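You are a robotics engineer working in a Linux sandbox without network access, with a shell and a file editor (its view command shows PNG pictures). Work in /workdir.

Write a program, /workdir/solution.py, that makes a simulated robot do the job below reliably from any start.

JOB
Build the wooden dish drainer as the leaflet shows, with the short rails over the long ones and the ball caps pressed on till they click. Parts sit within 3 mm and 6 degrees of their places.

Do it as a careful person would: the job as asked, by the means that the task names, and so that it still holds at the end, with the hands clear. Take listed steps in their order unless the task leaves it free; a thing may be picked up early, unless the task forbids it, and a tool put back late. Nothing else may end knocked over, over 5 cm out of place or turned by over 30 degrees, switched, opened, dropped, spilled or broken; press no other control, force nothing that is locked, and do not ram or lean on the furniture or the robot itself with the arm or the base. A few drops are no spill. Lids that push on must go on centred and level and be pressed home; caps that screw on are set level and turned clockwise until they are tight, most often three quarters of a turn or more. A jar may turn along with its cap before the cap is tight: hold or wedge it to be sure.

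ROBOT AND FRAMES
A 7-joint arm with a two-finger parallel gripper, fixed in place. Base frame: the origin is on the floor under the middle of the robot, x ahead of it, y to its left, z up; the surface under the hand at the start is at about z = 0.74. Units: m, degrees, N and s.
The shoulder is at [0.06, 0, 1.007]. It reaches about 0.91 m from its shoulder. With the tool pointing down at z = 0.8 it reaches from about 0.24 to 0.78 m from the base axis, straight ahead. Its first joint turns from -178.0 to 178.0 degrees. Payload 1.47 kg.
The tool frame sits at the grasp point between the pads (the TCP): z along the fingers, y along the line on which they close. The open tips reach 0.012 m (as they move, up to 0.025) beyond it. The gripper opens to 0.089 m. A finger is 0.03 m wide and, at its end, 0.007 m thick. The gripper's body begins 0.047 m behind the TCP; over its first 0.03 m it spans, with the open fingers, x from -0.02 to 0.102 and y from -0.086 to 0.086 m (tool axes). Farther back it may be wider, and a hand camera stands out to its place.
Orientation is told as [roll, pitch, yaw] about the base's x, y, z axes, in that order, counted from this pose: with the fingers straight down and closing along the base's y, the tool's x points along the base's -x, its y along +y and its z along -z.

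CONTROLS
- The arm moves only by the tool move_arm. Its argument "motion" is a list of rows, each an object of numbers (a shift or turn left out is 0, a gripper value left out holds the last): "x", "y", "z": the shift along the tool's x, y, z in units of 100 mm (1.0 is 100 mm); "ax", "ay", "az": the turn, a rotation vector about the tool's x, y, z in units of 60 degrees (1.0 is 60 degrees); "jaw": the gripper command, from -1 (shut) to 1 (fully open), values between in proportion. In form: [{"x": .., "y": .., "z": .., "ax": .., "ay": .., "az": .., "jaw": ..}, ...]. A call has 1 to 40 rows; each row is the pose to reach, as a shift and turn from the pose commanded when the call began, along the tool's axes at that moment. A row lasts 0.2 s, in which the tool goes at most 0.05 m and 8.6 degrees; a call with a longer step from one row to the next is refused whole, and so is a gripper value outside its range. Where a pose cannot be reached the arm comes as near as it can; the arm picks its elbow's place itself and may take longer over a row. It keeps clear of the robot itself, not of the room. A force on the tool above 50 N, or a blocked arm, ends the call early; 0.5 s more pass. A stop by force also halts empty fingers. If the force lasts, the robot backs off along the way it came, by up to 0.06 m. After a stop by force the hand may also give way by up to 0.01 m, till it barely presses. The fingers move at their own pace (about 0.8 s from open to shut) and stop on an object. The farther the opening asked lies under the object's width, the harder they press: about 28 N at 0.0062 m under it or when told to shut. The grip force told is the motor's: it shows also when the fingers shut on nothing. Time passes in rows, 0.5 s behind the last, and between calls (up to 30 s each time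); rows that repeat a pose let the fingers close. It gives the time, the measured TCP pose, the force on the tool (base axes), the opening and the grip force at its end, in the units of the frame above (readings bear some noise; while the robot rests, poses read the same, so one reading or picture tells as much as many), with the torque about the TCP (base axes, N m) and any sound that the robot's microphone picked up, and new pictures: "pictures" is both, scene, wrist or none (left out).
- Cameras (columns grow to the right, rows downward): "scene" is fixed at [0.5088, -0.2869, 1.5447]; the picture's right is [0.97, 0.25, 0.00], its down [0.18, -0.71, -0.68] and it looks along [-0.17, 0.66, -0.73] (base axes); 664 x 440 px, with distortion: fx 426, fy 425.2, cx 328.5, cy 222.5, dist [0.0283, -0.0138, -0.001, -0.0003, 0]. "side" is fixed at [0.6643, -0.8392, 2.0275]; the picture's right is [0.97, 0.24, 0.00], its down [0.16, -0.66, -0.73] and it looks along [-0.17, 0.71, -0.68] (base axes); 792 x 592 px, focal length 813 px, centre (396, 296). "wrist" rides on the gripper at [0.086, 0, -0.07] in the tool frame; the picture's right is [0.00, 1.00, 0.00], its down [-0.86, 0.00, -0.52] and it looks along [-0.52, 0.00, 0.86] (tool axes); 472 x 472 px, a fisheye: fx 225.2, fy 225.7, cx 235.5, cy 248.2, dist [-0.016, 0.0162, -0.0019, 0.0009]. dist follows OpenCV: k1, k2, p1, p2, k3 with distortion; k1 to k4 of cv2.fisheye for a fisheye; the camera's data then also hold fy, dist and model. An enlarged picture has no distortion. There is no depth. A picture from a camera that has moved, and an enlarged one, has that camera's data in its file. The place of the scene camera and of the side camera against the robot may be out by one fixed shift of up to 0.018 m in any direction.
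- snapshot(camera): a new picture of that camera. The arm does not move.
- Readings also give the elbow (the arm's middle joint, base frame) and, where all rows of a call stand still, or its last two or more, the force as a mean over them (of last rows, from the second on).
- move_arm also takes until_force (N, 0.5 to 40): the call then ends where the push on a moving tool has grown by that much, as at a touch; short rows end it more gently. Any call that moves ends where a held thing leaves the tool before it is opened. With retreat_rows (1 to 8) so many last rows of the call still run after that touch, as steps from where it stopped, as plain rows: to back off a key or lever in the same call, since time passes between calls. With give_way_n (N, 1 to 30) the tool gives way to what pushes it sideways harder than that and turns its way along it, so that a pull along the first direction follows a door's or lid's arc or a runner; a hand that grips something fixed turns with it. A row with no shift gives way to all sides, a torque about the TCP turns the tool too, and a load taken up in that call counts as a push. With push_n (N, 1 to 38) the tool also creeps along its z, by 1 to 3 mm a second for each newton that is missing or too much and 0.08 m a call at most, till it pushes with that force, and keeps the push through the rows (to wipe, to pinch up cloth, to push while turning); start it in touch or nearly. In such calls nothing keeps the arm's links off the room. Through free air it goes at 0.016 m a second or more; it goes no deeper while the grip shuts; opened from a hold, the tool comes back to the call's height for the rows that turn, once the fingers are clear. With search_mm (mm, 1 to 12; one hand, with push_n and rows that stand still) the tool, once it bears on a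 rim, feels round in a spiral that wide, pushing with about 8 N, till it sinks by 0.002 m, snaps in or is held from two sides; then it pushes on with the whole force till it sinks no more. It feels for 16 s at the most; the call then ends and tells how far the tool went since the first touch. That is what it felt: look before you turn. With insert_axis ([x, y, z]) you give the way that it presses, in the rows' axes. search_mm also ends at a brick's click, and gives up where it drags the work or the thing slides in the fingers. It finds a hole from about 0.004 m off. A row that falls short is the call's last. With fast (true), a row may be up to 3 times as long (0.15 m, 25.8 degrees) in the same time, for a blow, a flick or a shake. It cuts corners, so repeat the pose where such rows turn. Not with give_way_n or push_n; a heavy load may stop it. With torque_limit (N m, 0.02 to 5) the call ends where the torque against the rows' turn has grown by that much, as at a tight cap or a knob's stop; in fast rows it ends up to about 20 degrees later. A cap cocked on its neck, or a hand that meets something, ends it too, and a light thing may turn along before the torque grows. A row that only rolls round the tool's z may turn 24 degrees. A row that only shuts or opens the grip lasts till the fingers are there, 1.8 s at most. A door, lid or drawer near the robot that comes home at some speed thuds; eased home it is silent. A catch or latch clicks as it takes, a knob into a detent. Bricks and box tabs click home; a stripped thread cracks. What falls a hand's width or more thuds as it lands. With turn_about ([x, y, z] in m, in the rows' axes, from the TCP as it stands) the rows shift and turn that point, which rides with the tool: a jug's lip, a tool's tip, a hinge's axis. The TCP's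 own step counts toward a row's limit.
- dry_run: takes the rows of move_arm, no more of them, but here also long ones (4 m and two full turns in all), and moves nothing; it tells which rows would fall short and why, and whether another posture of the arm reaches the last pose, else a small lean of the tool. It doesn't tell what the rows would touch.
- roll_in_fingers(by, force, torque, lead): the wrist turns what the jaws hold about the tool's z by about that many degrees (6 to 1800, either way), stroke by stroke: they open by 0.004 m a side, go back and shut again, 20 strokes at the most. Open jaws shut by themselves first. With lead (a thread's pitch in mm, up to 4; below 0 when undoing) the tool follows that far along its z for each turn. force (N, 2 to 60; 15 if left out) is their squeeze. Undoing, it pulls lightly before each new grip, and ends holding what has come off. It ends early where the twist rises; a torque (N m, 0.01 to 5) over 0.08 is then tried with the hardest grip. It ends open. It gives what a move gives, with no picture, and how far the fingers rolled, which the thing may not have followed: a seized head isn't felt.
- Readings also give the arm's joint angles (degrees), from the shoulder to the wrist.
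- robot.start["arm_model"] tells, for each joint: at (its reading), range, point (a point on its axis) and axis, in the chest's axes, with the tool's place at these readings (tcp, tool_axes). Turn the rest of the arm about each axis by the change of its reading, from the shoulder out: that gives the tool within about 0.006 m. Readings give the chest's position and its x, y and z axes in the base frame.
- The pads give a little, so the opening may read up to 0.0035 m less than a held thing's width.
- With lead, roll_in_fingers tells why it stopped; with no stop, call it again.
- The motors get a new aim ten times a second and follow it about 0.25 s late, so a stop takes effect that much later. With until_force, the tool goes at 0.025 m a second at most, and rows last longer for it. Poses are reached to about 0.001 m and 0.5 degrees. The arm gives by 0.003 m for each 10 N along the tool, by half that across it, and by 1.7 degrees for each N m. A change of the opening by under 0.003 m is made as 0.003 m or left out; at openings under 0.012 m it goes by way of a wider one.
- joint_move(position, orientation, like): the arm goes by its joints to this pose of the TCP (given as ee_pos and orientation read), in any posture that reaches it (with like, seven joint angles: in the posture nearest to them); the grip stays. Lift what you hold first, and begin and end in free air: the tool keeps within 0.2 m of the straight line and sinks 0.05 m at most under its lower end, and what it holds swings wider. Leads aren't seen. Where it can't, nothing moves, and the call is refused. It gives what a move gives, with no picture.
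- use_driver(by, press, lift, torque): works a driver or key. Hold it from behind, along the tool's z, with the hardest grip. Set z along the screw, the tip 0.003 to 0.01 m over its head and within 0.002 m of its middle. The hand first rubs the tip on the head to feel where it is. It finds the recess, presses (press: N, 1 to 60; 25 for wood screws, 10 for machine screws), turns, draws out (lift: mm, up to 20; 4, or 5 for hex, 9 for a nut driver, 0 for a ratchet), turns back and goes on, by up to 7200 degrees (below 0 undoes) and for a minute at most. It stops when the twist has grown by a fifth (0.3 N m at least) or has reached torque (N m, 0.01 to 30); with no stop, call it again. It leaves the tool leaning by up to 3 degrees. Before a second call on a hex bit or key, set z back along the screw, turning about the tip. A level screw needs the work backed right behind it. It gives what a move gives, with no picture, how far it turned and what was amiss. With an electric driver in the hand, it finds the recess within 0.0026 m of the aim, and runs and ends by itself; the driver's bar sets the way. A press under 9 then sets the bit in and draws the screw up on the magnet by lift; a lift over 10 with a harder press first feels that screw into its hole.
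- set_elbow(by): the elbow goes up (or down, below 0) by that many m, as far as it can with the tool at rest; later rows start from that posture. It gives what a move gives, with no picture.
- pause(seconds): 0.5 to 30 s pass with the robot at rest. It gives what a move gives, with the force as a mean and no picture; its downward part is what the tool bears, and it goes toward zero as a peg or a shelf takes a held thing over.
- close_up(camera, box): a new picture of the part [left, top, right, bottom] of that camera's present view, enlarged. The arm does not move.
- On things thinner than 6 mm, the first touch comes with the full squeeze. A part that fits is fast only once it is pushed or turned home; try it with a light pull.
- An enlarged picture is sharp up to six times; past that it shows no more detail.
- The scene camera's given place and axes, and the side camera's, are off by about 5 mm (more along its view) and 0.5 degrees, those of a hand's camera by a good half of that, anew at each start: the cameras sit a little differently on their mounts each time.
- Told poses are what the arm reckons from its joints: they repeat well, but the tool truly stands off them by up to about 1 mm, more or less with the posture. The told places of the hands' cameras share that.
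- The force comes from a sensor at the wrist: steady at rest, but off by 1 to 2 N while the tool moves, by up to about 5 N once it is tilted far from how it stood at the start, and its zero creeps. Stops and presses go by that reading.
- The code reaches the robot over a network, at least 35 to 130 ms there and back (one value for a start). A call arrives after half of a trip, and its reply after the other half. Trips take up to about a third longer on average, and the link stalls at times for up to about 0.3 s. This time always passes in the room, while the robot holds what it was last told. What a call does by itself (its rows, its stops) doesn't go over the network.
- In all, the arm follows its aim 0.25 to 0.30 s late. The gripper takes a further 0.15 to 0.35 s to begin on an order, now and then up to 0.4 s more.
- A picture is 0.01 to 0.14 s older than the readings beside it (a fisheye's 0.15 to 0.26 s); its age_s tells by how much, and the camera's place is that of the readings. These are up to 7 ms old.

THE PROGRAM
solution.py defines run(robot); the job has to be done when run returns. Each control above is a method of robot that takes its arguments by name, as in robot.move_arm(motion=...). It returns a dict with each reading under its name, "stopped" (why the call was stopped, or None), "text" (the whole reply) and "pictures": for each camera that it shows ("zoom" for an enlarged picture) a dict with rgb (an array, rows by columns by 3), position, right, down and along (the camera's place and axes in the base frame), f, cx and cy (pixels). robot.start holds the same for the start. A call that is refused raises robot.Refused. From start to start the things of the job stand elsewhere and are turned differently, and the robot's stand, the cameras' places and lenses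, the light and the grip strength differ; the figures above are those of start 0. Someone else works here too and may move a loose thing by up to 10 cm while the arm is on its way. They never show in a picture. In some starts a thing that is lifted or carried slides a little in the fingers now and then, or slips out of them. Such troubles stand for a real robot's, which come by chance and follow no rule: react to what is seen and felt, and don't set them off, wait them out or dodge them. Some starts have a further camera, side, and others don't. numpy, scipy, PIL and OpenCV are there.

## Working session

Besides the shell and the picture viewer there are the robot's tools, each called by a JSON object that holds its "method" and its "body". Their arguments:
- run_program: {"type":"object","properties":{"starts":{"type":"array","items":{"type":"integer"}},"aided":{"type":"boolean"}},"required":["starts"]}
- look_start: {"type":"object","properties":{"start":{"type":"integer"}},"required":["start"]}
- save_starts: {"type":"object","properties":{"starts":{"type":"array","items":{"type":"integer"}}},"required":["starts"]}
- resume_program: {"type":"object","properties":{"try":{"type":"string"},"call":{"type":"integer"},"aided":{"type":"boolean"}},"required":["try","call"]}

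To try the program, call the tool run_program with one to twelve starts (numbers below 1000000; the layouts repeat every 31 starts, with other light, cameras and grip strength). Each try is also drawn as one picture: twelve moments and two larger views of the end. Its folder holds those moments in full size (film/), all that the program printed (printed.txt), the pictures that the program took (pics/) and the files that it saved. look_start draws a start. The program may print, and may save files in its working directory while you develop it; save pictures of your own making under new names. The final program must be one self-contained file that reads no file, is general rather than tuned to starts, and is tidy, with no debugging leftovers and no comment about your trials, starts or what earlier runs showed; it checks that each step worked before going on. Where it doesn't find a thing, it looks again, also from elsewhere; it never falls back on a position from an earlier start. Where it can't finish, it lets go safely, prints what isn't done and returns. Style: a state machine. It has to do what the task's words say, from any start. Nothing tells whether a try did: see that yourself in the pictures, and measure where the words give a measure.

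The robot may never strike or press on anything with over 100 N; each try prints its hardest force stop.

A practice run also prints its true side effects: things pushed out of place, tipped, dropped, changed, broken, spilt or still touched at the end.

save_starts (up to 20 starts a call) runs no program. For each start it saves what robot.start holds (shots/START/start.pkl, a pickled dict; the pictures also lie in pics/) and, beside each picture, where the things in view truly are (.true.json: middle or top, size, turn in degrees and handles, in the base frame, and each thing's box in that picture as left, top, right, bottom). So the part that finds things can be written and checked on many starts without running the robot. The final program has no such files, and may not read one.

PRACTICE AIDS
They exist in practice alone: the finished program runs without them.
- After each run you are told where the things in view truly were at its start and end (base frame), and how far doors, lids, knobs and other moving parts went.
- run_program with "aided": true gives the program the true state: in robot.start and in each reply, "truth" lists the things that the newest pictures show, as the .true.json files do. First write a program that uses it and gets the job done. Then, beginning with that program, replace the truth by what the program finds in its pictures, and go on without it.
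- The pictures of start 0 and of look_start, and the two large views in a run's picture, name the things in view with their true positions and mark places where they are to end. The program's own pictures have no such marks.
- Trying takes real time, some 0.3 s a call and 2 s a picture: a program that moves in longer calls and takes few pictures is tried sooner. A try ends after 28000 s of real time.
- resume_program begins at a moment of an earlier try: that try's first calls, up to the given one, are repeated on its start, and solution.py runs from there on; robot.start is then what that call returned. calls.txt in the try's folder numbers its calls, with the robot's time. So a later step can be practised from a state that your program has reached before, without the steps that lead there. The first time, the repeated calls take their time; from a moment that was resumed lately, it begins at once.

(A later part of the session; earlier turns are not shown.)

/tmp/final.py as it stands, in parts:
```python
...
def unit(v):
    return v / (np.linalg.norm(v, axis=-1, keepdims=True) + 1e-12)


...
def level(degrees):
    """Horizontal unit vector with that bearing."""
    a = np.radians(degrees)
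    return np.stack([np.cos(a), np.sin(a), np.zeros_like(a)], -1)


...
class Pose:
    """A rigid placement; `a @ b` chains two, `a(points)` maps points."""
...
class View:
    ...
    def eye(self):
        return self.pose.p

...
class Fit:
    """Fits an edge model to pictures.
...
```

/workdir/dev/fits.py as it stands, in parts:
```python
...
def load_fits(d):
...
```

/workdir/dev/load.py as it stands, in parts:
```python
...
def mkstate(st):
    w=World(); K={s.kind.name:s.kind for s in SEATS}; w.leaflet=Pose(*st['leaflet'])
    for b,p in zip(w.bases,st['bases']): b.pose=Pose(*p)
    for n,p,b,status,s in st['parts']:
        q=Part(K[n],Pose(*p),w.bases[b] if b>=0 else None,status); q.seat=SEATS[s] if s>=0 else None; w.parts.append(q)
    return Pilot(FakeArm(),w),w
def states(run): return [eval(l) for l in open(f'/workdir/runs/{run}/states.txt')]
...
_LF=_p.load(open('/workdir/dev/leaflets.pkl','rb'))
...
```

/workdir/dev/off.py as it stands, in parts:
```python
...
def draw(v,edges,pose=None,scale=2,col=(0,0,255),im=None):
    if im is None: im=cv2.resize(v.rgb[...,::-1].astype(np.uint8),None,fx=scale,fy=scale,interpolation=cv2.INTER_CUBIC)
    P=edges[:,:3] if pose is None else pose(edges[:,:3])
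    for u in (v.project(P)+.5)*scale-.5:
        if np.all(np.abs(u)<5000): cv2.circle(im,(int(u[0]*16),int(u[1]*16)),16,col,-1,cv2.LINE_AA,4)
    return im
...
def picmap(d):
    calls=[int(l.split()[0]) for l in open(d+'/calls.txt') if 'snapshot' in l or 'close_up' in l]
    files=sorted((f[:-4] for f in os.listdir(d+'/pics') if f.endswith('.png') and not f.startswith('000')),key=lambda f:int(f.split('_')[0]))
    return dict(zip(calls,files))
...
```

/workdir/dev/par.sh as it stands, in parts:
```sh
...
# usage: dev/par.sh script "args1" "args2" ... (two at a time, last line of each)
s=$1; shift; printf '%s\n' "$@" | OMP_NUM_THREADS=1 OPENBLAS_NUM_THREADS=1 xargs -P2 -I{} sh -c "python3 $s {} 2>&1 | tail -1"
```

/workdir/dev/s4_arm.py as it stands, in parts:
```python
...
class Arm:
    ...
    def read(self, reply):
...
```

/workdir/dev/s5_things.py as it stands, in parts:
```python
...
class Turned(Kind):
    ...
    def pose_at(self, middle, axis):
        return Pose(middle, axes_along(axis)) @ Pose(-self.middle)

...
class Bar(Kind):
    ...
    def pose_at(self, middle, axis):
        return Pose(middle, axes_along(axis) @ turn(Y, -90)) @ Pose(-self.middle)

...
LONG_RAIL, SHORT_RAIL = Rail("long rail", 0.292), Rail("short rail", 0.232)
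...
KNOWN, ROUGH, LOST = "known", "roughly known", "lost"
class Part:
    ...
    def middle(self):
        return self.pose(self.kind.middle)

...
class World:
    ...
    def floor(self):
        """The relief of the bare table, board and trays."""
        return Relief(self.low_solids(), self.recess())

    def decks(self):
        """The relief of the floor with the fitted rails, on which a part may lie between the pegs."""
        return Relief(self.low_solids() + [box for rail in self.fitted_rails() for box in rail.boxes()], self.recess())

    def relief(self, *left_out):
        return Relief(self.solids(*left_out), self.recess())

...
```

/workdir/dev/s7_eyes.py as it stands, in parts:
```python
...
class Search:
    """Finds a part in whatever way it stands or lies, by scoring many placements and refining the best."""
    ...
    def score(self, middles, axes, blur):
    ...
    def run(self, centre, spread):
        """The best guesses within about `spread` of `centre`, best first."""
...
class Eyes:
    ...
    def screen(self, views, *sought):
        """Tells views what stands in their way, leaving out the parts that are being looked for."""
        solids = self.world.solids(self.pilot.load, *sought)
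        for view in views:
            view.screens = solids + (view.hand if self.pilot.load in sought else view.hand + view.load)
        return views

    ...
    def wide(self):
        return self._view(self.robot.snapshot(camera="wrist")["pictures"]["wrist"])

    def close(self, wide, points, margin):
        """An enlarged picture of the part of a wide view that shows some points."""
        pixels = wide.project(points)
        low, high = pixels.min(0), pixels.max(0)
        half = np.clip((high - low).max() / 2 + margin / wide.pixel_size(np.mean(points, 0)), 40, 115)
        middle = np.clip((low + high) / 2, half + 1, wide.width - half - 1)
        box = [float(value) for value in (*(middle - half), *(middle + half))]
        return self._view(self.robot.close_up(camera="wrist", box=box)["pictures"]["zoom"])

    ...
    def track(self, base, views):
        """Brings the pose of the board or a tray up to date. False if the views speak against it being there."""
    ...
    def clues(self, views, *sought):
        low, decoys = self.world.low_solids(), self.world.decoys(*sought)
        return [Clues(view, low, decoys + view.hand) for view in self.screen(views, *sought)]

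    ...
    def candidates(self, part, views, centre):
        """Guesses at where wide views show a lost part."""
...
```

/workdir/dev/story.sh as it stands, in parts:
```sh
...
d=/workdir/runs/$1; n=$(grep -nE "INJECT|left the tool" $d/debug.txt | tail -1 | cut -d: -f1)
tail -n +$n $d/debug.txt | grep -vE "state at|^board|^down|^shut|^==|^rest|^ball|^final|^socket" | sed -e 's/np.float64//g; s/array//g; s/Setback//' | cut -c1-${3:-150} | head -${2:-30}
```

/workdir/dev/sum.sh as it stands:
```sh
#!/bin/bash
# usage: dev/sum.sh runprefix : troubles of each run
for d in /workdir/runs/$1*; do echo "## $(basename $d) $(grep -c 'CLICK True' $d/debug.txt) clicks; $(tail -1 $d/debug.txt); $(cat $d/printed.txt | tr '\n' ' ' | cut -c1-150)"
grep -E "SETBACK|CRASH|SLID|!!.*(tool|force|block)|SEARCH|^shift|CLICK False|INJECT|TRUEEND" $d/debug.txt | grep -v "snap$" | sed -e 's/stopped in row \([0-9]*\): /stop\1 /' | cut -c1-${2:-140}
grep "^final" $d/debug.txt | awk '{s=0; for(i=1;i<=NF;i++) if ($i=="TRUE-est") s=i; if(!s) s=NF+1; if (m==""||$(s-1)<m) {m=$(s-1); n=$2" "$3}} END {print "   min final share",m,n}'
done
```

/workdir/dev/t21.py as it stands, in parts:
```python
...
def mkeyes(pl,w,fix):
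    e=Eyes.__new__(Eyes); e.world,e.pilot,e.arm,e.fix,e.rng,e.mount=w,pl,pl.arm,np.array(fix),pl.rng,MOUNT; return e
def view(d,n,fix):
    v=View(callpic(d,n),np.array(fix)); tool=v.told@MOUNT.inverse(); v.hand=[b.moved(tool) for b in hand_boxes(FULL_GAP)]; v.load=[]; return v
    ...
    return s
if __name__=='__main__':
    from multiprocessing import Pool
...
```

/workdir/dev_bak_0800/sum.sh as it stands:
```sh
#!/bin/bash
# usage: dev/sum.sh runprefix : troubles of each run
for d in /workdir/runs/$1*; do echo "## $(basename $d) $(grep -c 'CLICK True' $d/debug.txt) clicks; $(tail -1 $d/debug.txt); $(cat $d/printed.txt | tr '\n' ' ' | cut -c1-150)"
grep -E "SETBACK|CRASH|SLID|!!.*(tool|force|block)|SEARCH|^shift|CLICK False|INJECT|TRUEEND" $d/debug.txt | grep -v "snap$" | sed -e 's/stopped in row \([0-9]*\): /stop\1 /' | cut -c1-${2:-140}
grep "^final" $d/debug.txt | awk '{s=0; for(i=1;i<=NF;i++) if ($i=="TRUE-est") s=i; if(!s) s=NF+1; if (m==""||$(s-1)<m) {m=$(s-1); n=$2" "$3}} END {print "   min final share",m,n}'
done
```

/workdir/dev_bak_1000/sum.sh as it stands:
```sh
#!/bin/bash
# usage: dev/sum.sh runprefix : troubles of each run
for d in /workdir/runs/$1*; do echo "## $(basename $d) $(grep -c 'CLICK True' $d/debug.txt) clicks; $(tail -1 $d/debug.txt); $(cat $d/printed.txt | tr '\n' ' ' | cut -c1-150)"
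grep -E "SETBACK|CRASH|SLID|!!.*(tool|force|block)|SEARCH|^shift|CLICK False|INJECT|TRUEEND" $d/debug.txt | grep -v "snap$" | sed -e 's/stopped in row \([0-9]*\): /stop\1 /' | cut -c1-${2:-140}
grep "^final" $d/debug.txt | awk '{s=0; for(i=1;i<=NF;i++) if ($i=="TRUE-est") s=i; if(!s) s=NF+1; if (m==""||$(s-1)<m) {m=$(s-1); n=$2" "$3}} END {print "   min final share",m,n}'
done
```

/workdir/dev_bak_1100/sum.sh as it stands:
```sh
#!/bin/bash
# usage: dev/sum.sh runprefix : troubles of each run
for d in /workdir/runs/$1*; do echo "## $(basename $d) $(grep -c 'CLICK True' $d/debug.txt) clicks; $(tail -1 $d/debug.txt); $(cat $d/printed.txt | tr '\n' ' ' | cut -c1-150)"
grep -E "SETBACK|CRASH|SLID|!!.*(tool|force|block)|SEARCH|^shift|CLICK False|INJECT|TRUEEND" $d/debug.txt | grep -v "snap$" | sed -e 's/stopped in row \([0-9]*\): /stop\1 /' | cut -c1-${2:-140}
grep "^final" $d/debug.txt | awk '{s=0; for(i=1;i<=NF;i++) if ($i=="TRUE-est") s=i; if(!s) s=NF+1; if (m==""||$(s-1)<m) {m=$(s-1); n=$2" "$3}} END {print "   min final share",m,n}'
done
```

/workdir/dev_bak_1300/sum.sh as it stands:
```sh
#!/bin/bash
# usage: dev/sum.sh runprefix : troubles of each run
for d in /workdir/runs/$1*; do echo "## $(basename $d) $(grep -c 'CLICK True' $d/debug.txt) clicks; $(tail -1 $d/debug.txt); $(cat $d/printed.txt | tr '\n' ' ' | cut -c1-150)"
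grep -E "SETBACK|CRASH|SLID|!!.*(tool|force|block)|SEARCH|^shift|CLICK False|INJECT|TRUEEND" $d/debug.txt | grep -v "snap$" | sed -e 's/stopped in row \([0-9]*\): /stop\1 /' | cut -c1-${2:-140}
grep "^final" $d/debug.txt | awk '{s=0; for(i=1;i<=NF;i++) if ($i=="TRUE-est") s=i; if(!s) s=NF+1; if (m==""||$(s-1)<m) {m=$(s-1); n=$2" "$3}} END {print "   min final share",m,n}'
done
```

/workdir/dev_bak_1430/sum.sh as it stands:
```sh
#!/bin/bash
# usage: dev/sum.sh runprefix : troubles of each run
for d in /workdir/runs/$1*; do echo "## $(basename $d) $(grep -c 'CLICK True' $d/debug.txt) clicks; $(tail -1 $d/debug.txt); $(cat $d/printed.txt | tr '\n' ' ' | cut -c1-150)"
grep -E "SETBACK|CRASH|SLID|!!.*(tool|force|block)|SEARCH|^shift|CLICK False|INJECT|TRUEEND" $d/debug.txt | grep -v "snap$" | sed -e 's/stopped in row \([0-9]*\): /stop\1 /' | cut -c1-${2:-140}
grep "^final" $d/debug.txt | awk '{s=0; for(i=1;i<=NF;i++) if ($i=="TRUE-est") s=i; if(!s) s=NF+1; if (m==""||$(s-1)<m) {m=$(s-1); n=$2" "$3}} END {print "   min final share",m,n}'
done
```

{"method": "run_program", "body": {"starts": [220], "aided": true}}

```text
start 220: the program ran to its end; ended at 1137 s after 570 calls; force stops 0; side effects: none; picture: runs/057_start220/film.png
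truly, at the start (base frame, m): drilled drainer board middle [0.47, 0.407, 0.752], turned -35.0 degrees; plate peg middle [0.605, 0.187, 0.807], turned -45.0 degrees; plate peg middle [0.654, 0.138, 0.807], turned -45.0 degrees; plate peg middle [0.704, 0.088, 0.807], turned -45.0 degrees; plate peg middle [0.647, 0.23, 0.807], turned -45.0 degrees; plate peg middle [0.697, 0.18, 0.807], turned -45.0 degrees; plate peg middle [0.746, 0.131, 0.807], turned -45.0 degrees; corner post middle [0.692, 0.298, 0.8], turned -45.0 degrees; corner post middle [0.733, 0.257, 0.8], turned -45.0 degrees; corner post middle [0.774, 0.216, 0.8], turned -45.0 degrees; corner post middle [0.815, 0.175, 0.8], turned -45.0 degrees; long rail middle [0.148, 0.663, 0.767], turned 39.0 degrees; short rail middle [0.184, 0.62, 0.767], turned 39.0 degrees; long rail middle [0.219, 0.576, 0.767], turned 39.0 degrees; short rail middle [0.254, 0.532, 0.767], turned 39.0 degrees; cutlery pot middle [0.633, 0.032, 0.807], turned -45.0 degrees
truly, at the end (base frame, m): drilled drainer board middle [0.47, 0.407, 0.752], turned -35.0 degrees; plate peg middle [0.456, 0.465, 0.801], turned -65.0 degrees; plate peg middle [0.374, 0.425, 0.801], turned -5.0 degrees; plate peg middle [0.447, 0.374, 0.801], turned -80.0 degrees; plate peg middle [0.42, 0.49, 0.801], turned -5.0 degrees; plate peg middle [0.492, 0.44, 0.801], turned -119.0 degrees; plate peg middle [0.411, 0.399, 0.801], turned -77.0 degrees; corner post middle [0.42, 0.567, 0.794], turned 58.0 degrees; corner post middle [0.637, 0.415, 0.794], turned -5.0 degrees; corner post middle [0.303, 0.399, 0.794], turned -51.0 degrees; corner post middle [0.519, 0.248, 0.794], turned 25.0 degrees; long rail middle [0.411, 0.324, 0.815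], turned 145.0 degrees; short rail middle [0.578, 0.331, 0.825], turned 55.0 degrees; long rail middle [0.528, 0.491, 0.815], turned 145.0 degrees; short rail middle [0.362, 0.483, 0.825], turned 55.0 degrees; cutlery pot middle [0.529, 0.365, 0.801], turned -80.0 degrees
The dish drainer is built.
```

```bash
cd /workdir; dev/sum.sh 057; grep -nE "^hunt|^measure|^study|state at" runs/057_start220/debug.txt | sed -e 's/np.float64//g; s/array//g' | cut -c1-220 | sed -n 8,30p
```

```text
## 057_start220 4 clicks; cpu 211.0544 calls 570; The dish drainer is built. 
   !! call 63 move_arm stop8 the held thing left the tool; the commanded pose is now the measured one None
SETBACK Setback('stop8 the held thing left the tool; the commanded pose is now the measured one') 
shift 23.031 [ 29.49   0.68   0.78 -28.77  -3.09  64.33] 0.03
shift 2.7473 [  48.82    0.38    0.77    2.42    4.69 -149.23] 0.044
shift 28.4139 [ -0.64   0.5    0.77  40.89 -19.62  49.02] 0.044
TRUEEND 15 [(1.0, 'corner post', [0.7, 0.4, -0.5], 0), (0.9, 'cutlery pot', [0.8, -0.4, 0.0], 0), (0.9, 'corner post', [-0.2, 0.7, -0.5], 0)
   min final share 0.4597 cutlery pot
80:   state at call 82 seated 2
92:measure Rod [(0.75, (0.57)), (0.74, (0.57)), (0.62, (0.6)), (0.62, (0.59))]
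93:study peg [0.5577 0.1403 0.7522] [ 0.19  0.16  0.04  0.05 -0.4   0.  ] 394 0.5727
96:   state at call 103 seated 2
117:   state at call 126 seated 3
137:   state at call 144 seated 4
158:   state at call 167 seated 5
178:   state at call 185 seated 6
199:   state at call 208 seated 7
219:   state at call 227 seated 8
240:   state at call 249 seated 9
260:   state at call 267 seated 10
280:   state at call 288 seated 11
300:   state at call 311 seated 12
320:   state at call 332 seated 13
340:   state at call 352 seated 14
346:measure Cap [(0.75, (0.51)), (0.75, (0.5)), (0.75, (0.5)), (0.75, (0.5))]
347:study ball cap [0.307  0.286  0.7398] [-0.13  0.04 -0.28 -0.11 -0.51  0.  ] 193 0.5079
350:   state at call 361 seated 14
365:measure Cap [(0.75, (0.7)), (0.71, (0.71)), (0.69, (0.52)), (0.69, (0.57))]
366:study ball cap [0.6025 0.187  0.7667] [ 0.13  0.07 -0.16  0.02 -1.77  0.  ] 287 0.7034
369:   state at call 381 seated 14
390:   state at call 399 seated 15
```

```bash
cd /workdir && cat dev/fits.py | head -20; cat > dev/t50.py <<'E'
# offline: hunts of 056_start220 with the state of 057
src=open('/workdir/dev/t21.py').read(); exec(src[:src.index('def job')])
d='/workdir/runs/056_start220'
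st=[s for s in states('057_start220') if s['call']==332][-1]
calls=[(int(l.split()[0]),l.split()[-1]) for l in open(d+'/calls.txt')]
kinds=dict(calls)
snaps=[c for c,k in calls if k=='snapshot' and c>293 and kinds.get(c+1)!='close_up']
hunts=[snaps[i:i+3] for i in range(0,len(snaps),3)]
T=np.array([.443,.474,.83])
def job(a):
    k,h=a
    pl,w=mkstate(st); eyes=mkeyes(pl,w,st['fix'])
    part=[p for p in w.parts if p.kind is SHORT_RAIL and not p.seat][0]; part.status=LOST; part.pose=Pose(T); part.base=None
    hv=[view(d,c,st['fix']) for c in h]
    eyes.screen(hv,part); eyes.track(w.board,hv)
    A=sum(np.eye(3)-np.outer(v.pose.R[:,2],v.pose.R[:,2]) for v in hv)
    last=np.array([float(x) for x in os.environ.get('C','.45 .47').split()]+[.772])
    centre=last+0.17*level(137.0*k)*(k>1 and k%4!=1)
    c=sorted(eyes.candidates(part,hv,centre),key=lambda g:-g.merit); seen=[]; top=[]
    for g in c:
        if all(g.kind is not q or np.linalg.norm(g.middle-m)>.03 for q,m in seen): seen.append((g.kind,g.middle)); top.append((round(float(g.merit),2),type(g.kind).__name__,((g.middle-T)*1000).round().tolist()))
    return f'{k} {h} {top[:3]}'
if __name__=='__main__':
    from multiprocessing import Pool
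    with Pool(2) as p:
        for s in p.imap(job,list(enumerate(hunts))[:int(sys.argv[1])]): print(s,flush=True)
E
nproc; time python3 dev/t50.py 10
```

```text
exec(open('/workdir/dev/off.py').read())
def load_fits(d):
    out=[]; f=open(d+'/fits.pkl','rb'); tags={}
    lines=open(d+'/debug.txt').read().split('\n')
    for a,b in zip(lines,lines[1:]):
        if b.startswith('   pic'): tags[int(b.split()[1])]=a.split()[0]
    while True:
        try: e=pickle.load(f)
        except EOFError: break
        e['tag']=tags.get(e['n']); e['dir']=d; out.append(e)
    return out
def fit_views(e):
    vs=[]
    for s in e['views']:
        v=View(callpic(e['dir'],int(s['pic'].split('_')[0])),np.zeros(6)); v.pose=Pose(*s['pose']); v.screens=[Box(Pose(p,R),-h,h) for p,R,h in s['screens']]; vs.append(v)
    return vs
2
0 [296, 298, 300] [(0.54, 'Rail', [-23.0, -135.0, 11.0]), (0.5, 'Rail', [-13.0, -204.0, -23.0]), (0.49, 'Rail', [-47.0, 122.0, 11.0])]
1 [316, 318, 320] [(0.51, 'Rail', [-2.0, 0.0, -0.0]), (0.4, 'RailOnEdge', [-132.0, -220.0, -79.0])]
2 [367, 369, 371] [(0.54, 'RailOnEdge', [-123.0, -275.0, -77.0]), (0.54, 'RailOnEdge', [-100.0, -297.0, -76.0]), (0.52, 'RailOnEdge', [-170.0, -226.0, -75.0])]
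3 [389, 391, 393] []
4 [410, 412, 415] [(0.56, 'RailOnEdge', [-146.0, -241.0, -79.0]), (0.53, 'RailOnEdge', [-168.0, -222.0, -74.0]), (0.4, 'Rail', [-25.0, -164.0, -61.0])]
5 [435, 437, 439] [(0.41, 'RailOnEdge', [-5.0, 166.0, -69.0]), (0.37, 'RailOnEdge', [-60.0, -280.0, -74.0]), (0.34, 'Rail', [-51.0, -143.0, 3.0])]
6 [458, 460, 463] []
7 [482, 484, 486] [(0.52, 'RailOnEdge', [-264.0, -131.0, -72.0]), (0.5, 'RailOnEdge', [-179.0, -214.0, -71.0]), (0.48, 'RailOnEdge', [-108.0, -287.0, -76.0])]
8 [503, 505, 507] [(0.46, 'Rail', [210.0, -82.0, 14.0])]
9 [523, 525, 527] [(0.51, 'RailOnEdge', [-176.0, -219.0, -75.0]), (0.49, 'RailOnEdge', [-206.0, -188.0, -67.0])]
real	1m20.353s
user	2m20.514s
sys	0m10.663s
```

```bash
cd /workdir && cat > dev/t51.py <<'E'
src=open('/workdir/dev/t50.py').read(); exec(src[:src.index('def job')])
ax=unit(level(19)-0.06*Z)
for k,h in list(enumerate(hunts))[:10]:
    pl,w=mkstate(st); eyes=mkeyes(pl,w,st['fix'])
    part=[p for p in w.parts if p.kind is SHORT_RAIL and not p.seat][0]; part.status=LOST; part.pose=Pose(T); part.base=None
    hv=[view(d,c,st['fix']) for c in h]
    eyes.screen(hv,part)
    pose=SHORT_RAIL.pose_at(T,ax)
    if k==0:
        allv=[view(d,c,st['fix']) for hh in hunts[:6] for c in hh]; eyes.screen(allv,part)
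        f=Fit(SHORT_RAIL.edges,pose,allv,[3,3,3,3,3,2],(.003,.0015)); P=f.pose; print(P(SHORT_RAIL.middle),P.R[:,0],f.share)
    cl=eyes.clues(hv,part)
    m,a=P(SHORT_RAIL.middle)[None],P.R[:,0][None]
    sc=[[round(float(Search(SHORT_RAIL,[c],w.floor(),w.decks(),w.relief(part),eyes.rng).score(m,a,b)[0]),2) for c in cl] for b in (.002,.0002)]
    A=sum(np.eye(3)-np.outer(v.pose.R[:,2],v.pose.R[:,2]) for v in hv)
    print(k,sc,Fit(SHORT_RAIL.edges,P,hv,[3,3,3,3,3,2],(.003,.0015)).share)
    if k<2:
        ims=[]
        for v,c in zip(hv,cl):
            ims.append(np.vstack([draw(v,SHORT_RAIL.fine_edges[::3],P,1.3),cv2.resize(cv2.cvtColor((np.linalg.norm(c.field,axis=-1)*255).clip(0,255).astype(np.uint8),cv2.COLOR_GRAY2BGR),None,fx=1.3,fy=1.3)]))
        cv2.imwrite(f'/tmp/h{k}.jpg',np.hstack(ims))
E
python3 dev/t51.py
```

```text
Traceback (most recent call last):
  File "/workdir/dev/t51.py", line 1, in <module>
    src=open('/workdir/dev/t50.py').read(); exec(src[:src.index('def job')])
                                            ~~~~^^^^^^^^^^^^^^^^^^^^^^^^^^^^
  File "<string>", line 2
    src=open('/workdir/dev/t21.py').read(); exec(src[:src.index('
                                                                ^
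SyntaxError: unterminated string literal (detected at line 2)
```

View /tmp/h0.jpg

```text
The path /tmp/h0.jpg does not exist. Please provide a valid path.
```

```bash
cd /workdir && sed -i "1s/.*/src=open('\/workdir\/dev\/t50.py').read(); exec(src[:src.index('\\\\ndef job')])/" dev/t51.py && python3 dev/t51.py
```

```text
[0.44258263 0.4740556  0.82970954] [ 0.94486887  0.3241354  -0.04646562] 0.704088704088704
0 [[0.28, 0.29, 0.09], [0.27, 0.31, 0.09]] 0.7785016286644951
1 [[0.42, 0.37, 0.12], [0.46, 0.31, 0.11]] 0.6963855421686747
2 [[0.1, 0.11, 0.07], [0.15, 0.13, 0.09]] 0.7128712871287128
3 [[0.14, 0.01, 0.08], [0.15, 0.05, 0.07]] 0.8587570621468926
4 [[0.0, 0.0, 0.0], [0.0, 0.0, 0.0]] 0.0
5 [[0.11, 0.28, 0.3], [0.13, 0.37, 0.24]] 0.7386363636363636
6 [[0.06, 0.04, 0.0], [0.08, 0.03, 0.0]] 0.8928571428571429
7 [[0.07, 0.1, 0.01], [0.03, 0.12, 0.0]] 0.7914438502673797
8 [[0.22, 0.13, 0.25], [0.19, 0.11, 0.26]] 0.7831715210355987
9 [[0.0, 0.0, 0.0], [0.01, 0.0, 0.0]] 0.6666666666666666
```

View /tmp/h0.jpg

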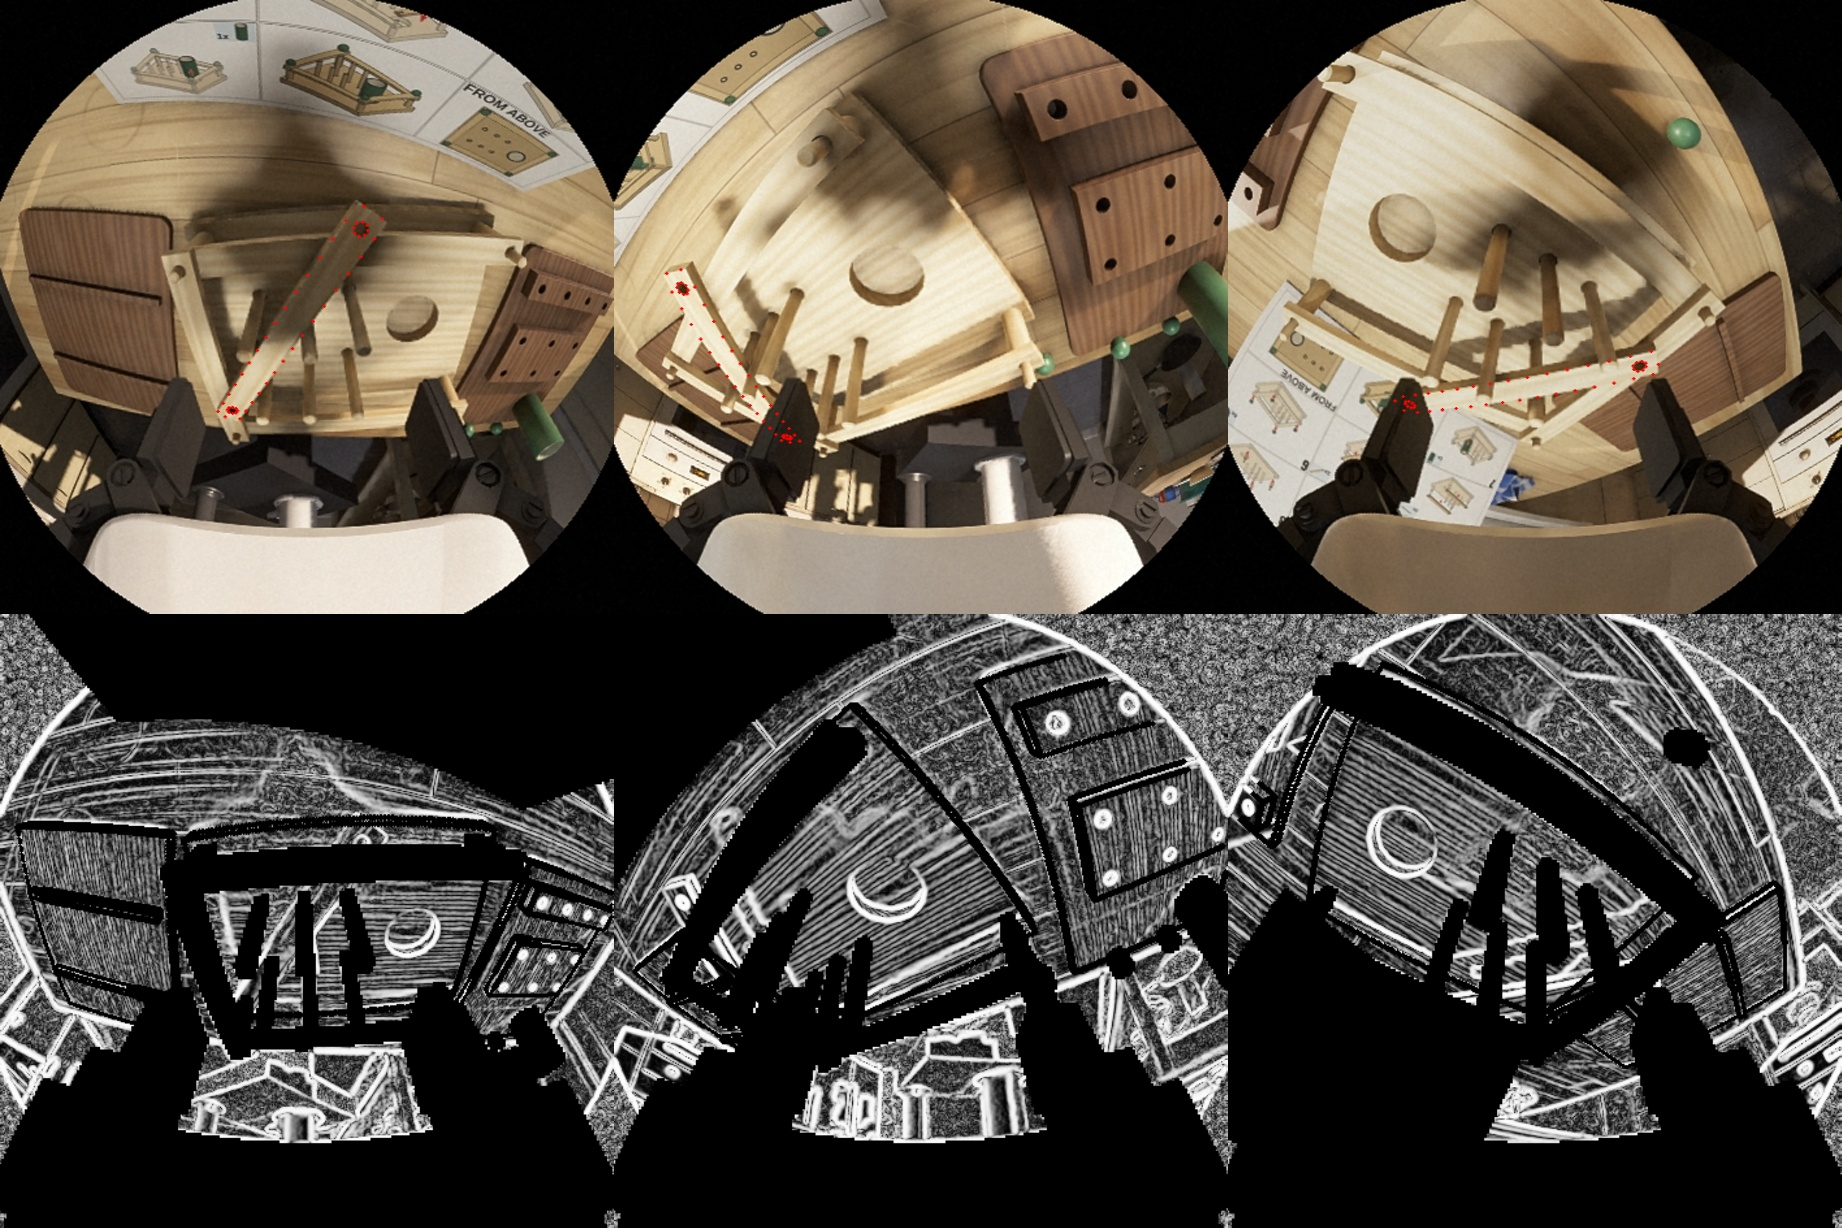

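```bash
cd /workdir && for d in runs/*/; do if [ -f $d/debug.txt ] && [ -f $d/states.txt ]; then n=$(grep -c "^hunt" $d/debug.txt); [ $n -gt 0 ] && echo -n "$(basename $d):$n:$(head -1 $d/states.txt | cut -c10-12) "; fi; done; echo; grep -B3 -A8 "^hunt" runs/050_start136/debug.txt | sed -e 's/np.float64//g; s/array//g' | cut -c1-200 | head -30; cat dev/s3_edges.py | sed -n 1,237p
```

```text
014_start1:1:18, 014_start10:6:18, 014_start3:4:18, 014_start31:4:18, 015_start10:2:297 017_start33:2:18, 017_start37:2:18, 017_start38:2:18, 017_start39:1:18, 018_start62:13:18, 018_start63:7:18, 018_start65:3:18, 018_start71:17:18, 018_start72:2:18, 018_start73:14:18, 019_start72:24:208 022_start35:1:306 023_start35:2:306 024_start94:1:18, 024_start95:2:18, 024_start96:4:18, 024_start97:1:18, 024_start98:2:18, 025_start100:1:18, 025_start103:4:18, 030_start100:1:295 032_start124:2:18, 032_start125:3:18, 032_start127:1:18, 032_start130:1:18, 032_start134:3:18, 033_start126:26:18, 033_start128:2:18, 033_start129:2:18, 033_start131:1:18, 034_start155:9:19, 034_start157:32:18, 034_start158:26:19, 034_start160:7:19, 034_start162:6:19, 034_start164:25:19, 035_start13:1:18, 035_start15:3:19, 035_start17:2:18, 035_start18:2:19, 035_start19:5:18, 037_start163:1:19, 037_start43:2:19, 037_start74:2:19, 038_start164:1:497 039_start157:3:656 040_start44:3:18, 040_start45:10:18, 040_start46:33:19, 040_start47:6:18, 040_start49:3:19, 040_start51:5:19, 043_start66:4:18, 043_start68:5:19, 044_start75:12:18, 044_start76:8:18, 044_start77:9:19, 044_start78:29:18, 044_start79:8:18, 044_start80:5:19, 050_start136:11:19, 050_start138:8:18, 050_start140:11:18, 050_start143:9:18, 050_start150:10:18, 050_start153:6:18, 052_start138:1:694 057_start220:1:19, 
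   state at call 32 seated 0
== hunt peg 78.6 [43.6 32.6 -5.8 79.2  3.6 68.3 -1.9]
board [-0.0412 -0.0696  0.    ] -0.0189 158 0.8404
hunt [0.5418 0.3961 0.772 ] [((0.78), 'Rod', ([0.552, 0.363, 0.77 ])), ((0.76), 'Rod', ([0.552, 0.363, 0.769])), ((0.76), 'Rod', ([0.552, 0.363, 0.77 ])), ((0.76), 'Rod', ([0.552, 0.364, 0.769]))]
== study peg 89.9 [ 53.6  21.8 -25.3  99.1  19.8  60.8  91.9]
board [-0.0366  0.3385  0.    ] -0.1078 580 0.7232
measure Rod [(0.65, (0.47)), (0.64, (0.47)), (0.6, (0.5)), (0.59, (0.5))]
study peg [0.5173 0.4066 0.7696] [-0.06 -0.6  -0.69  0.48  1.68  0.  ] 271 0.4721
   pic 2 tilt 90.0 TRUE-est [-0.4  0.6  0.4] tilt 90 yaw -142.0
== choose peg 108.2 [34.6 47.5  5.  57.1  0.6 78.4 54.2]
   state at call 50 seated 0
== approach peg 108.2 [34.6 47.5  5.  57.1  0.6 78.4 54.2]
--
   state at call 104 seated 1
== hunt peg 214.7 [ 42.8  34.5  12.2  76.8  -7.4  69.4 -48.7]
board [-0.5278 -0.2694  0.    ] -0.0363 206 0.8692
hunt [0.4542 0.4931 0.772 ] [((0.68), 'Rod', ([0.486, 0.478, 0.769])), ((0.68), 'Rod', ([0.487, 0.478, 0.77 ])), ((0.67), 'Rod', ([0.486, 0.478, 0.769])), ((0.67), 'Rod', ([0.486, 0.478, 0.769]))]
== study peg 224.0 [ 61.3  -2.1  -0.1 131.9 -29.   43.6  84. ]
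board [0.0411 0.0446 0.    ] -0.055 698 0.7426
measure Rod [(0.62, (0.61)), (0.61, (0.61)), (0.6, (0.6)), (0.6, (0.61))]
study peg [0.4656 0.529  0.7706] [-1.16 -0.56  0.1   0.1  -0.05  0.  ] 351 0.6115
   pic 8 tilt 89.9 TRUE-est [-0.3  1.  -0.8] tilt 90 yaw 22.0
== choose peg 247.1 [ 40.7  30.9  21.2  89.4 -26.6  66.7 -67.2]
   state at call 119 seated 1
== approach peg 247.1 [ 40.7  30.9  21.2  89.4 -26.6  66.7 -67.2]
--
   state at call 309 seated 9
== hunt post 570.8 [27.  32.7 -5.6 87.1 -3.5 43.  20.4]
board [0.315 0.696 0.   ] -0.2351 125 0.7622
hunt [0.7009 0.2489 0.772 ] [((0.55), 'Rod', ([0.78 , 0.3  , 0.755])), ((0.46), 'Rod', ([0.78 , 0.301, 0.753])), ((0.41), 'Rod', ([0.779, 0.302, 0.762]))]


# ---------------------------------------------------------------- solids and edge models

class Box:
    """An oriented box, used both as an obstacle and as something that blocks the view."""

    def __init__(self, pose, low, high):
        low, high = np.array(low, float), np.array(high, float)
        self.pose = pose @ Pose((low + high) / 2)
        self.half = np.abs(high - low) / 2

    def moved(self, pose):
        return Box(pose @ self.pose, -self.half, self.half)

    def distance(self, points):
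        q = np.abs((points - self.pose.p) @ self.pose.R) - self.half
        return np.linalg.norm(np.maximum(q, 0), axis=-1) + np.minimum(q.max(-1), 0)

    def wires(self, count):
        """Points along the box's twelve edges."""
        lines = np.array([[(t, a, b) for t in np.linspace(-1, 1, count)] for a in (1, -1) for b in (1, -1)])
        return self.pose(np.vstack([np.roll(lines, k, -1) for k in range(3)]).reshape(-1, 3) * self.half)

    def hides(self, eye, points, slack=0.002):
        start = (eye - self.pose.p) @ self.pose.R
        if np.all(np.abs(start) < self.half):
            return np.zeros(points.shape[:-1], bool)
        way = (points - eye) @ self.pose.R + 1e-12
        a, b = (-self.half - start) / way, (self.half - start) / way
        enter, leave = np.minimum(a, b).max(-1), np.maximum(a, b).min(-1)
        return (enter < leave) & (leave > 0) & (enter < 1 - slack / np.linalg.norm(way, axis=-1))


BRIGHT, DARK, EITHER = 1.0, -1.0, 0.0


def edge_rows(points, tangents, outward, sign):
    """Edge samples as rows: point, tangent, outward direction, and whether the inside is BRIGHT or DARK."""
    points, tangents, outward = np.broadcast_arrays(points, tangents, outward)
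    return np.column_stack([points, tangents, outward, np.full(len(points), sign)])


def line_edges(a, b, outward, sign, spacing):
    a, b = np.array(a, float), np.array(b, float)
    count = max(2, int(np.linalg.norm(b - a) / spacing))
    return edge_rows(a + np.outer((np.arange(count) + 0.5) / count, b - a), unit(b - a), outward, sign)


def arc_edges(centre, radius, sign, count=16, middle=0.0, span=360.0):
    angles = middle + span * ((np.arange(count) + 0.5) / count - 0.5)
    return edge_rows(np.array(centre) + radius * level(angles), level(angles + 90), level(angles), sign)


def rectangle_edges(length, width, z, sign, spacing, corner=0.002):
    a, b = length / 2, width / 2
    sides = [line_edges((corner - a, s * b, z), (a - corner, s * b, z), s * Y, sign, spacing) for s in (1, -1)]
    ends = [line_edges((s * a, corner - b, z), (s * a, b - corner, z), s * X, sign, spacing) for s in (1, -1)]
    return np.vstack(sides + ends)


def place_edges(edges, pose):
    return np.column_stack([pose(edges[:, :3]), edges[:, 3:6] @ pose.R.T, edges[:, 6:9] @ pose.R.T, edges[:, 9]])


class Profile:
    """A turned shape: (radius, z) corners in mm, from the middle of its foot round to the axis again.

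    `creases` are the corners whose circles also show where they are not part of the outline.
    """

    def __init__(self, corners, creases):
        self.corners = np.array(corners, float) / 1000
        self.creases = creases
        self.steps = np.diff(self.corners, axis=0)
        self.normals = unit(self.steps[:, ::-1] * [1, -1])
        self.radius, self.height = self.corners.max(0)
        self.solid = np.zeros((500, 140), np.uint8)
        cv2.fillPoly(self.solid, [np.round(self.corners * 4000 + [0, 4]).astype(np.int32)], 1)
        self.solid = cv2.erode(self.solid, np.ones((3, 3)))

    def edges(self, eye):
        """The edges that show from `eye`, given in the shape's own frame."""
        facing, away = bearing(eye), np.hypot(eye[0], eye[1]) + 1e-9
        rows = [self._circle(i, eye) for i in range(1, len(self.corners) - 1)]
        for (radius, z), step, (out, up) in zip(self.corners, self.steps, self.normals):
            cosine = (radius * out - (eye[2] - z) * up) / (away * out) if out > 0.05 else 2.0
            if abs(cosine) < 1 and np.hypot(*step) > 0.003:
                for side in level(facing + np.array([-1, 1]) * np.degrees(np.arccos(cosine))):
                    start = radius * side + z * Z
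                    rows.append(line_edges(start, start + step[0] * side + step[1] * Z, side, EITHER, 0.003))
        edges = np.vstack(rows)
        probes = edges[:, :3] + np.geomspace(0.001, 0.08, 24)[:, None, None] * unit(eye - edges[:, :3])
        cells = np.round(np.array([probes[..., 2] * 4000 + 4, np.hypot(probes[..., 0], probes[..., 1]) * 4000]))
        return edges[~ndimage.map_coordinates(self.solid, cells, order=0).any(0)]

    def _circle(self, i, eye):
        radius, z = self.corners[i]
        edges = arc_edges(z * Z, radius, EITHER, int(np.clip(3000 * radius, 24, 60)))
        sight = unit(eye - edges[:, :3])
        flat = np.column_stack([np.sum(sight * edges[:, 6:9], 1), sight[:, 2]])
        shown = np.sum(flat @ self.normals[i - 1:i + 1].T > 0, 1)
        clear = np.linalg.norm(np.cross(sight, edges[:, 3:6]), axis=1) > 0.3
        return edges[clear & ((shown == 1) | ((shown == 2) & (i in self.creases)))]


# ---------------------------------------------------------------- finding and fitting

def ground_grid(centre, half, z, step):
    """Points of a level square, rows along y and columns along x."""
    ticks = np.arange(-half, half + step / 2, step)
    x, y = np.meshgrid(centre[0] + ticks, centre[1] + ticks)
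    return np.stack([x, y, np.full_like(x, z)], -1)


def slope_map(views, grid, tint):
    """Direction of the brightness slope over a level grid, its strength saturating at 1 in each view."""
    total, weight = 0, 0
    for view in views:
        grey = np.log(view.sample(grid) @ tint + 12)
        grey[view.hidden(grid)] = np.nan
        slope = np.nan_to_num(np.dstack(np.gradient(grey)[::-1])).astype(np.float32)
        slope = cv2.GaussianBlur(slope, (0, 0), 0.7)
        trust = (np.isfinite(grey) / view.pixel_size(grid) ** 2)[..., None]
        total = total + trust * slope / (np.linalg.norm(slope, axis=-1, keepdims=True) + 0.04)
        weight = weight + trust
    return cv2.GaussianBlur((total / (weight + 1e-9)).astype(np.float32), (0, 0), 0.6)


def search_flat(views, edges, z, centre, half, yaws, step=0.0025, count=1, tint=(0, 0.5, 0.5)):
    """The best placements (score, pose) of a model of level edges within `half` of `centre`."""
    size = int(np.linalg.norm(edges[:, :2], axis=1).max() / step) + 2
    scores = 0
    for height in np.unique(edges[:, 2]):
        grid = ground_grid(centre, half + size * step, z + height, step)
        slope, layer = slope_map(views, grid, np.array(tint, np.float32)), []
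        for yaw in yaws:
            turned = place_edges(edges[edges[:, 2] == height], Pose(R=turn(Z, yaw)))
            cells = np.round(turned[:, :2] / step).astype(int) + size
            pattern = np.zeros((2 * size + 1, 2 * size + 1, 2), np.float32)
            np.add.at(pattern, (cells[:, 1], cells[:, 0]), -turned[:, 9:] * turned[:, 6:8] / len(edges))
            layer.append(cv2.matchTemplate(slope, pattern, cv2.TM_CCORR))
        scores = scores + np.array(layer)
    best, which = np.max(scores, 0), np.argmax(scores, 0)
    found = []
    for _ in range(count):
        row, col = np.unravel_index(np.argmax(best), best.shape)
        x, y, _ = grid[row + size, col + size]
        found.append((float(best[row, col]), Pose.flat(x, y, z, yaws[which[row, col]])))
        cv2.circle(best, (int(col), int(row)), int(0.02 / step), -1.0, -1)
    return found


def observe_edges(view, edges, reach):
    """Looks across each placed edge sample for the nearest strong edge in the picture.

    Returns which samples are in sight, which of those showed an edge, and where the edges were seen.
    """
    points, tangents = edges[:, :3], edges[:, 3:6]
    across = unit(np.cross(tangents, points - view.eye))
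    across *= np.sign(np.sum(across * edges[:, 6:9], -1, keepdims=True) + 1e-9)
    pixel = view.pixel_size(points)
    step = np.maximum(pixel * 0.6, reach / 14)
    ticks = np.arange(-18, 19)
    probes = points[:, None] + (step[:, None] * ticks)[..., None] * across[:, None]
    slide = (np.maximum(pixel, 0.0002)[:, None] * tangents)[:, None]
    profile = np.mean([view.sample(probes + k * slide) for k in (-1, 0, 1)], 0)
    in_sight = ~np.isnan(profile[:, 12:-12]).any((1, 2)) & ~view.hidden(points)
    profile = np.where(np.isnan(profile), np.nan_to_num(profile[:, 18:19]), profile)
    slope = ndimage.gaussian_filter1d(profile, 1.5, axis=1, order=1)
    slope /= ndimage.gaussian_filter1d(profile, 8, axis=1) + 20
    strength = np.where(edges[:, 9:] == EITHER, np.sqrt(np.mean(slope ** 2, -1)), -edges[:, 9:] * slope.mean(-1))
    offsets = np.abs(ticks) * step[:, None] / np.maximum(reach, 2 * pixel)[:, None]
    peaks = (strength >= np.roll(strength, 1, 1)) & (strength > np.roll(strength, -1, 1)) & (offsets <= 1)
    merit = np.where(peaks, np.sqrt(np.maximum(strength, 0)) * (1 - 0.5 * offsets ** 2), 0)
    k = np.clip(np.argmax(merit, 1), 1, len(ticks) - 2)
    rows = np.arange(len(edges))
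    before, top, after = (strength[rows, k + d] for d in (-1, 0, 1))
    shift = ticks[k] + np.clip((before - after) / (2 * (before - 2 * top + after) - 1e-9), -0.5, 0.5)
    seen = in_sight & (merit[rows, k] > 0) & (top > 0.009)
    return in_sight, seen, points + (shift * step)[:, None] * across


def edge_errors(eye, rays, edges):
    """How far each ray passes from its edge, in mm."""
    return np.sum(unit(np.cross(edges[:, 3:6], rays)) * (edges[:, :3] - eye), -1) * 1000


class Fit:
    """Fits an edge model to pictures.

    `model(eye)` gives the edges in the thing's frame; `spread` is how far (mm, degrees) the pose may be off
    along and about the axes of `frame` (by default its own), with 0 for what is known.
    """

    def __init__(self, model, pose, views, spread, reaches, frame=None):
        spread = np.array(spread, float)
        free = spread > 0
        frame = pose if frame is None else frame
        mount = frame.inverse() @ pose
        change = np.zeros(6)

        def posed(values):
            change[free] = values
            return frame.nudged(change) @ mount

        def errors(values):
            guess = posed(values)
            return np.concatenate([edge_errors(view.eye, rays, place_edges(edges, guess)) / noise
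                                   for view, edges, rays, noise in self.sightings])

        values = np.zeros(free.sum())
        for reach in reaches:
            self.pose = posed(values)
            self.in_sight = self._observe(model, views, reach)
            for _ in range(4):
                now = errors(values)
                slopes = np.array([errors(values + 0.01 * d) - now for d in np.eye(len(values))]).T / 0.01
                weights = 1 / (1 + (now / 1.5) ** 2) / 4
                stiffness = slopes.T @ (slopes * weights[:, None]) + np.diag(spread[free] ** -2.0)
                values = values - np.linalg.solve(stiffness, slopes.T @ (weights * now) + values / spread[free] ** 2)
        self.pose = posed(values)
        self.change = change
        self.doubt = np.zeros(6)
        self.doubt[free] = np.sqrt(np.diag(np.linalg.inv(stiffness)))
        self.support = int(np.sum(np.abs(errors(values)) < 2))
        self.share = self.support / max(self.in_sight, 12)

    def _observe(self, model, views, reach):
        self.sightings, total = [], 0
        for view in views:
            edges = model(self.pose.inverse()(view.eye))
            in_sight, seen, points = observe_edges(view, place_edges(edges, self.pose), reach)
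            noise = 1000 * np.maximum(view.pixel_size(points[seen]) * 0.3, max(reach / 8, 0.00012))
            self.sightings.append((view, edges[seen], unit(points[seen] - view.eye), noise))
            total += in_sight.sum()
        return total
```

```bash
cd /workdir && cat > dev/bench_make.py <<'E'
src=open('/workdir/dev/t21.py').read(); exec(src[:src.index('\ndef job')])
import re
NAMES={'peg':'plate peg','post':'corner post','long rail':'long rail','short rail':'short rail','cutlery pot':'cutlery pot'}
cases=[]
for d in sorted(glob.glob('/workdir/runs/0[2-9]*/')):
    d=d[:-1]; run=os.path.basename(d)
    if not (os.path.exists(d+'/debug.txt') and os.path.exists(d+'/states.txt')): continue
    sts=states(run)
    if not sts or sts[0]['call']>30 or run[:3] in('043',): continue
    lines=open(d+'/debug.txt').read().split('\n')
    if not any(l.startswith('hunt') for l in lines): continue
    fits={e['n']:e for e in load_fits(d)}; pm=picmap(d); si=-1; seq=0
    for i,l in enumerate(lines):
        if l.startswith('   state at call'): si+=1
        if l.startswith('== hunt'): kind=re.match(r'== hunt ([a-z ]+) \d',l).group(1)
        if l.startswith('== approach'): seq=0
        if l.startswith('hunt') and kind in NAMES:
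            st=sts[si]; centre=[float(x) for x in l[6:l.index(']')].split()]
            calls=sorted(c for c in pm if c>st['call'])[:3]
            if not all('wrist' in pm[c] for c in calls): continue
            lost=[k for k,p in enumerate(st['parts']) if p[3]==LOST and p[0]==kind]
            if not lost: continue
            pl,w=mkstate(st); part=w.parts[lost[0]]; T=None
            others=[p.middle for p in w.parts if p is not part and p.kind.name==kind]
            for l2 in lines[i:]:
                if l2.startswith(('== approach','== push')): break
                if l2.startswith('   pic'):
                    e=fits[int(l2.split()[1])]
                    ts=[t for t in e['truth'] if t['name']==NAMES[kind] and all(np.linalg.norm(np.array(t['centre'])-o)>.008 for o in others)]
                    if len(ts)==1: T=ts[0]['centre']; break
            if T is None:
                for s2 in sts[si+1:]:
                    if s2['parts'][lost[0]][3]==KNOWN: T=mkstate(s2)[1].parts[lost[0]].middle.tolist(); break
            seq+=1
            if T is not None: cases.append(dict(run=run,st=st,calls=calls,centre=centre,idx=lost[0],T=T,kind=kind,seq=seq))
st=[s for s in states('057_start220') if s['call']==332][-1]
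idx=[k for k,p in enumerate(st['parts']) if p[0]=='short rail' and p[4]<0][0]
for k,h in enumerate([[296,298,300],[316,318,320],[435,437,439],[503,505,507]]):
    cases.append(dict(run='056_start220',st=st,calls=h,centre=[.5,.39,.772],idx=idx,T=[.4426,.474,.8297],kind='short rail',seq=k+1))
pickle.dump(cases,open('/workdir/dev/bench.pkl','wb'))
import collections
print(len(cases),collections.Counter(c['kind'] for c in cases),collections.Counter(min(c['seq'],5) for c in cases))
print([(c['run'],c['kind'],c['seq']) for c in cases if c['seq']==3])
E
python3 dev/bench_make.py
```

```text
207 Counter({'peg': 74, 'long rail': 46, 'short rail': 45, 'post': 37, 'cutlery pot': 5}) Counter({1: 153, 5: 29, 2: 14, 3: 7, 4: 4})
[('034_start155', 'post', 3), ('034_start157', 'short rail', 3), ('034_start164', 'long rail', 3), ('034_start164', 'long rail', 3), ('040_start47', 'post', 3), ('050_start150', 'peg', 3), ('056_start220', 'short rail', 3)]
```

```bash
cd /workdir && cat > dev/bench.py <<'E'
# usage: bench.py out.pkl [subset.pkl]
os_=__import__('os'); os_.environ['OMP_NUM_THREADS']=os_.environ['OPENBLAS_NUM_THREADS']='1'
src=open('/workdir/dev/t21.py').read(); exec(src[:src.index('\ndef job')])
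import time
cv2.setNumThreads(1)
CASES=pickle.load(open('/workdir/dev/bench.pkl','rb'))
def setup(c):
    d='/workdir/runs/'+c['run']; st=c['st']; pl,w=mkstate(st)
    if c['run'] in _LF: w.leaflet=Pose(*_LF[c['run']])
    elif w.leaflet.p[2]<.741: w.leaflet=w.leaflet@Pose((0,-.004,.0057))
    eyes=mkeyes(pl,w,st['fix']); part=w.parts[c['idx']]; part.status=LOST; part.base=None
    hv=[view(d,n,st['fix']) for n in c['calls']]; eyes.screen(hv,part); eyes.track(w.board,hv)
    return eyes,w,part,hv
def job(i):
    c=CASES[i]; t0=time.process_time(); eyes,w,part,hv=setup(c); T=np.array(c['T'])
    g=sorted(eyes.candidates(part,hv,np.array(c['centre'])),key=lambda g:-g.merit)
    ok=[np.linalg.norm(x.middle-T)<.015 for x in g]
    mt=max([x.merit for x,o in zip(g,ok) if o],default=0); mf=max([x.merit for x,o in zip(g,ok) if not o and np.linalg.norm(x.middle-T)>.03],default=0)
    return dict(i=i,top=bool(ok and ok[0]),mt=float(mt),mf=float(mf),t=time.process_time()-t0,d0=(g[0].middle-T)*1000 if g else None)
if __name__=='__main__':
    from multiprocessing import Pool
    todo=pickle.load(open(sys.argv[2],'rb')) if len(sys.argv)>2 else [i for i,c in enumerate(CASES) if c['seq']<=4]
    with Pool(2) as p: R=list(p.imap(job,todo))
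    pickle.dump(R,open(sys.argv[1],'wb'))
    print('top',sum(r['top'] for r in R),'of',len(R),'listed',sum(r['mt']>0 for r in R),'margin',np.mean([np.clip(r['mt']-r['mf'],-.1,.15) for r in R]).round(3),'t',np.mean([r['t'] for r in R]).round(1))
    for r in R:
        c=CASES[r['i']]
        if not r['top']: print(r['i'],c['run'],c['kind'],c['seq'],'true %.2f false %.2f'%(r['mt'],r['mf']),None if r['d0'] is None else r['d0'].round(),'z %.3f'%c['T'][2],'off %.0f'%(1000*np.linalg.norm((np.array(c['T'])-c['centre'])[:2])))
E
(python3 dev/bench.py /tmp/b0.pkl > /tmp/b0.txt 2>&1 &) ; sleep 570; cat /tmp/b0.txt
```

```text
(no output)
```

```bash
sleep 200; cat /tmp/b0.txt
```

```text
(no output)
```

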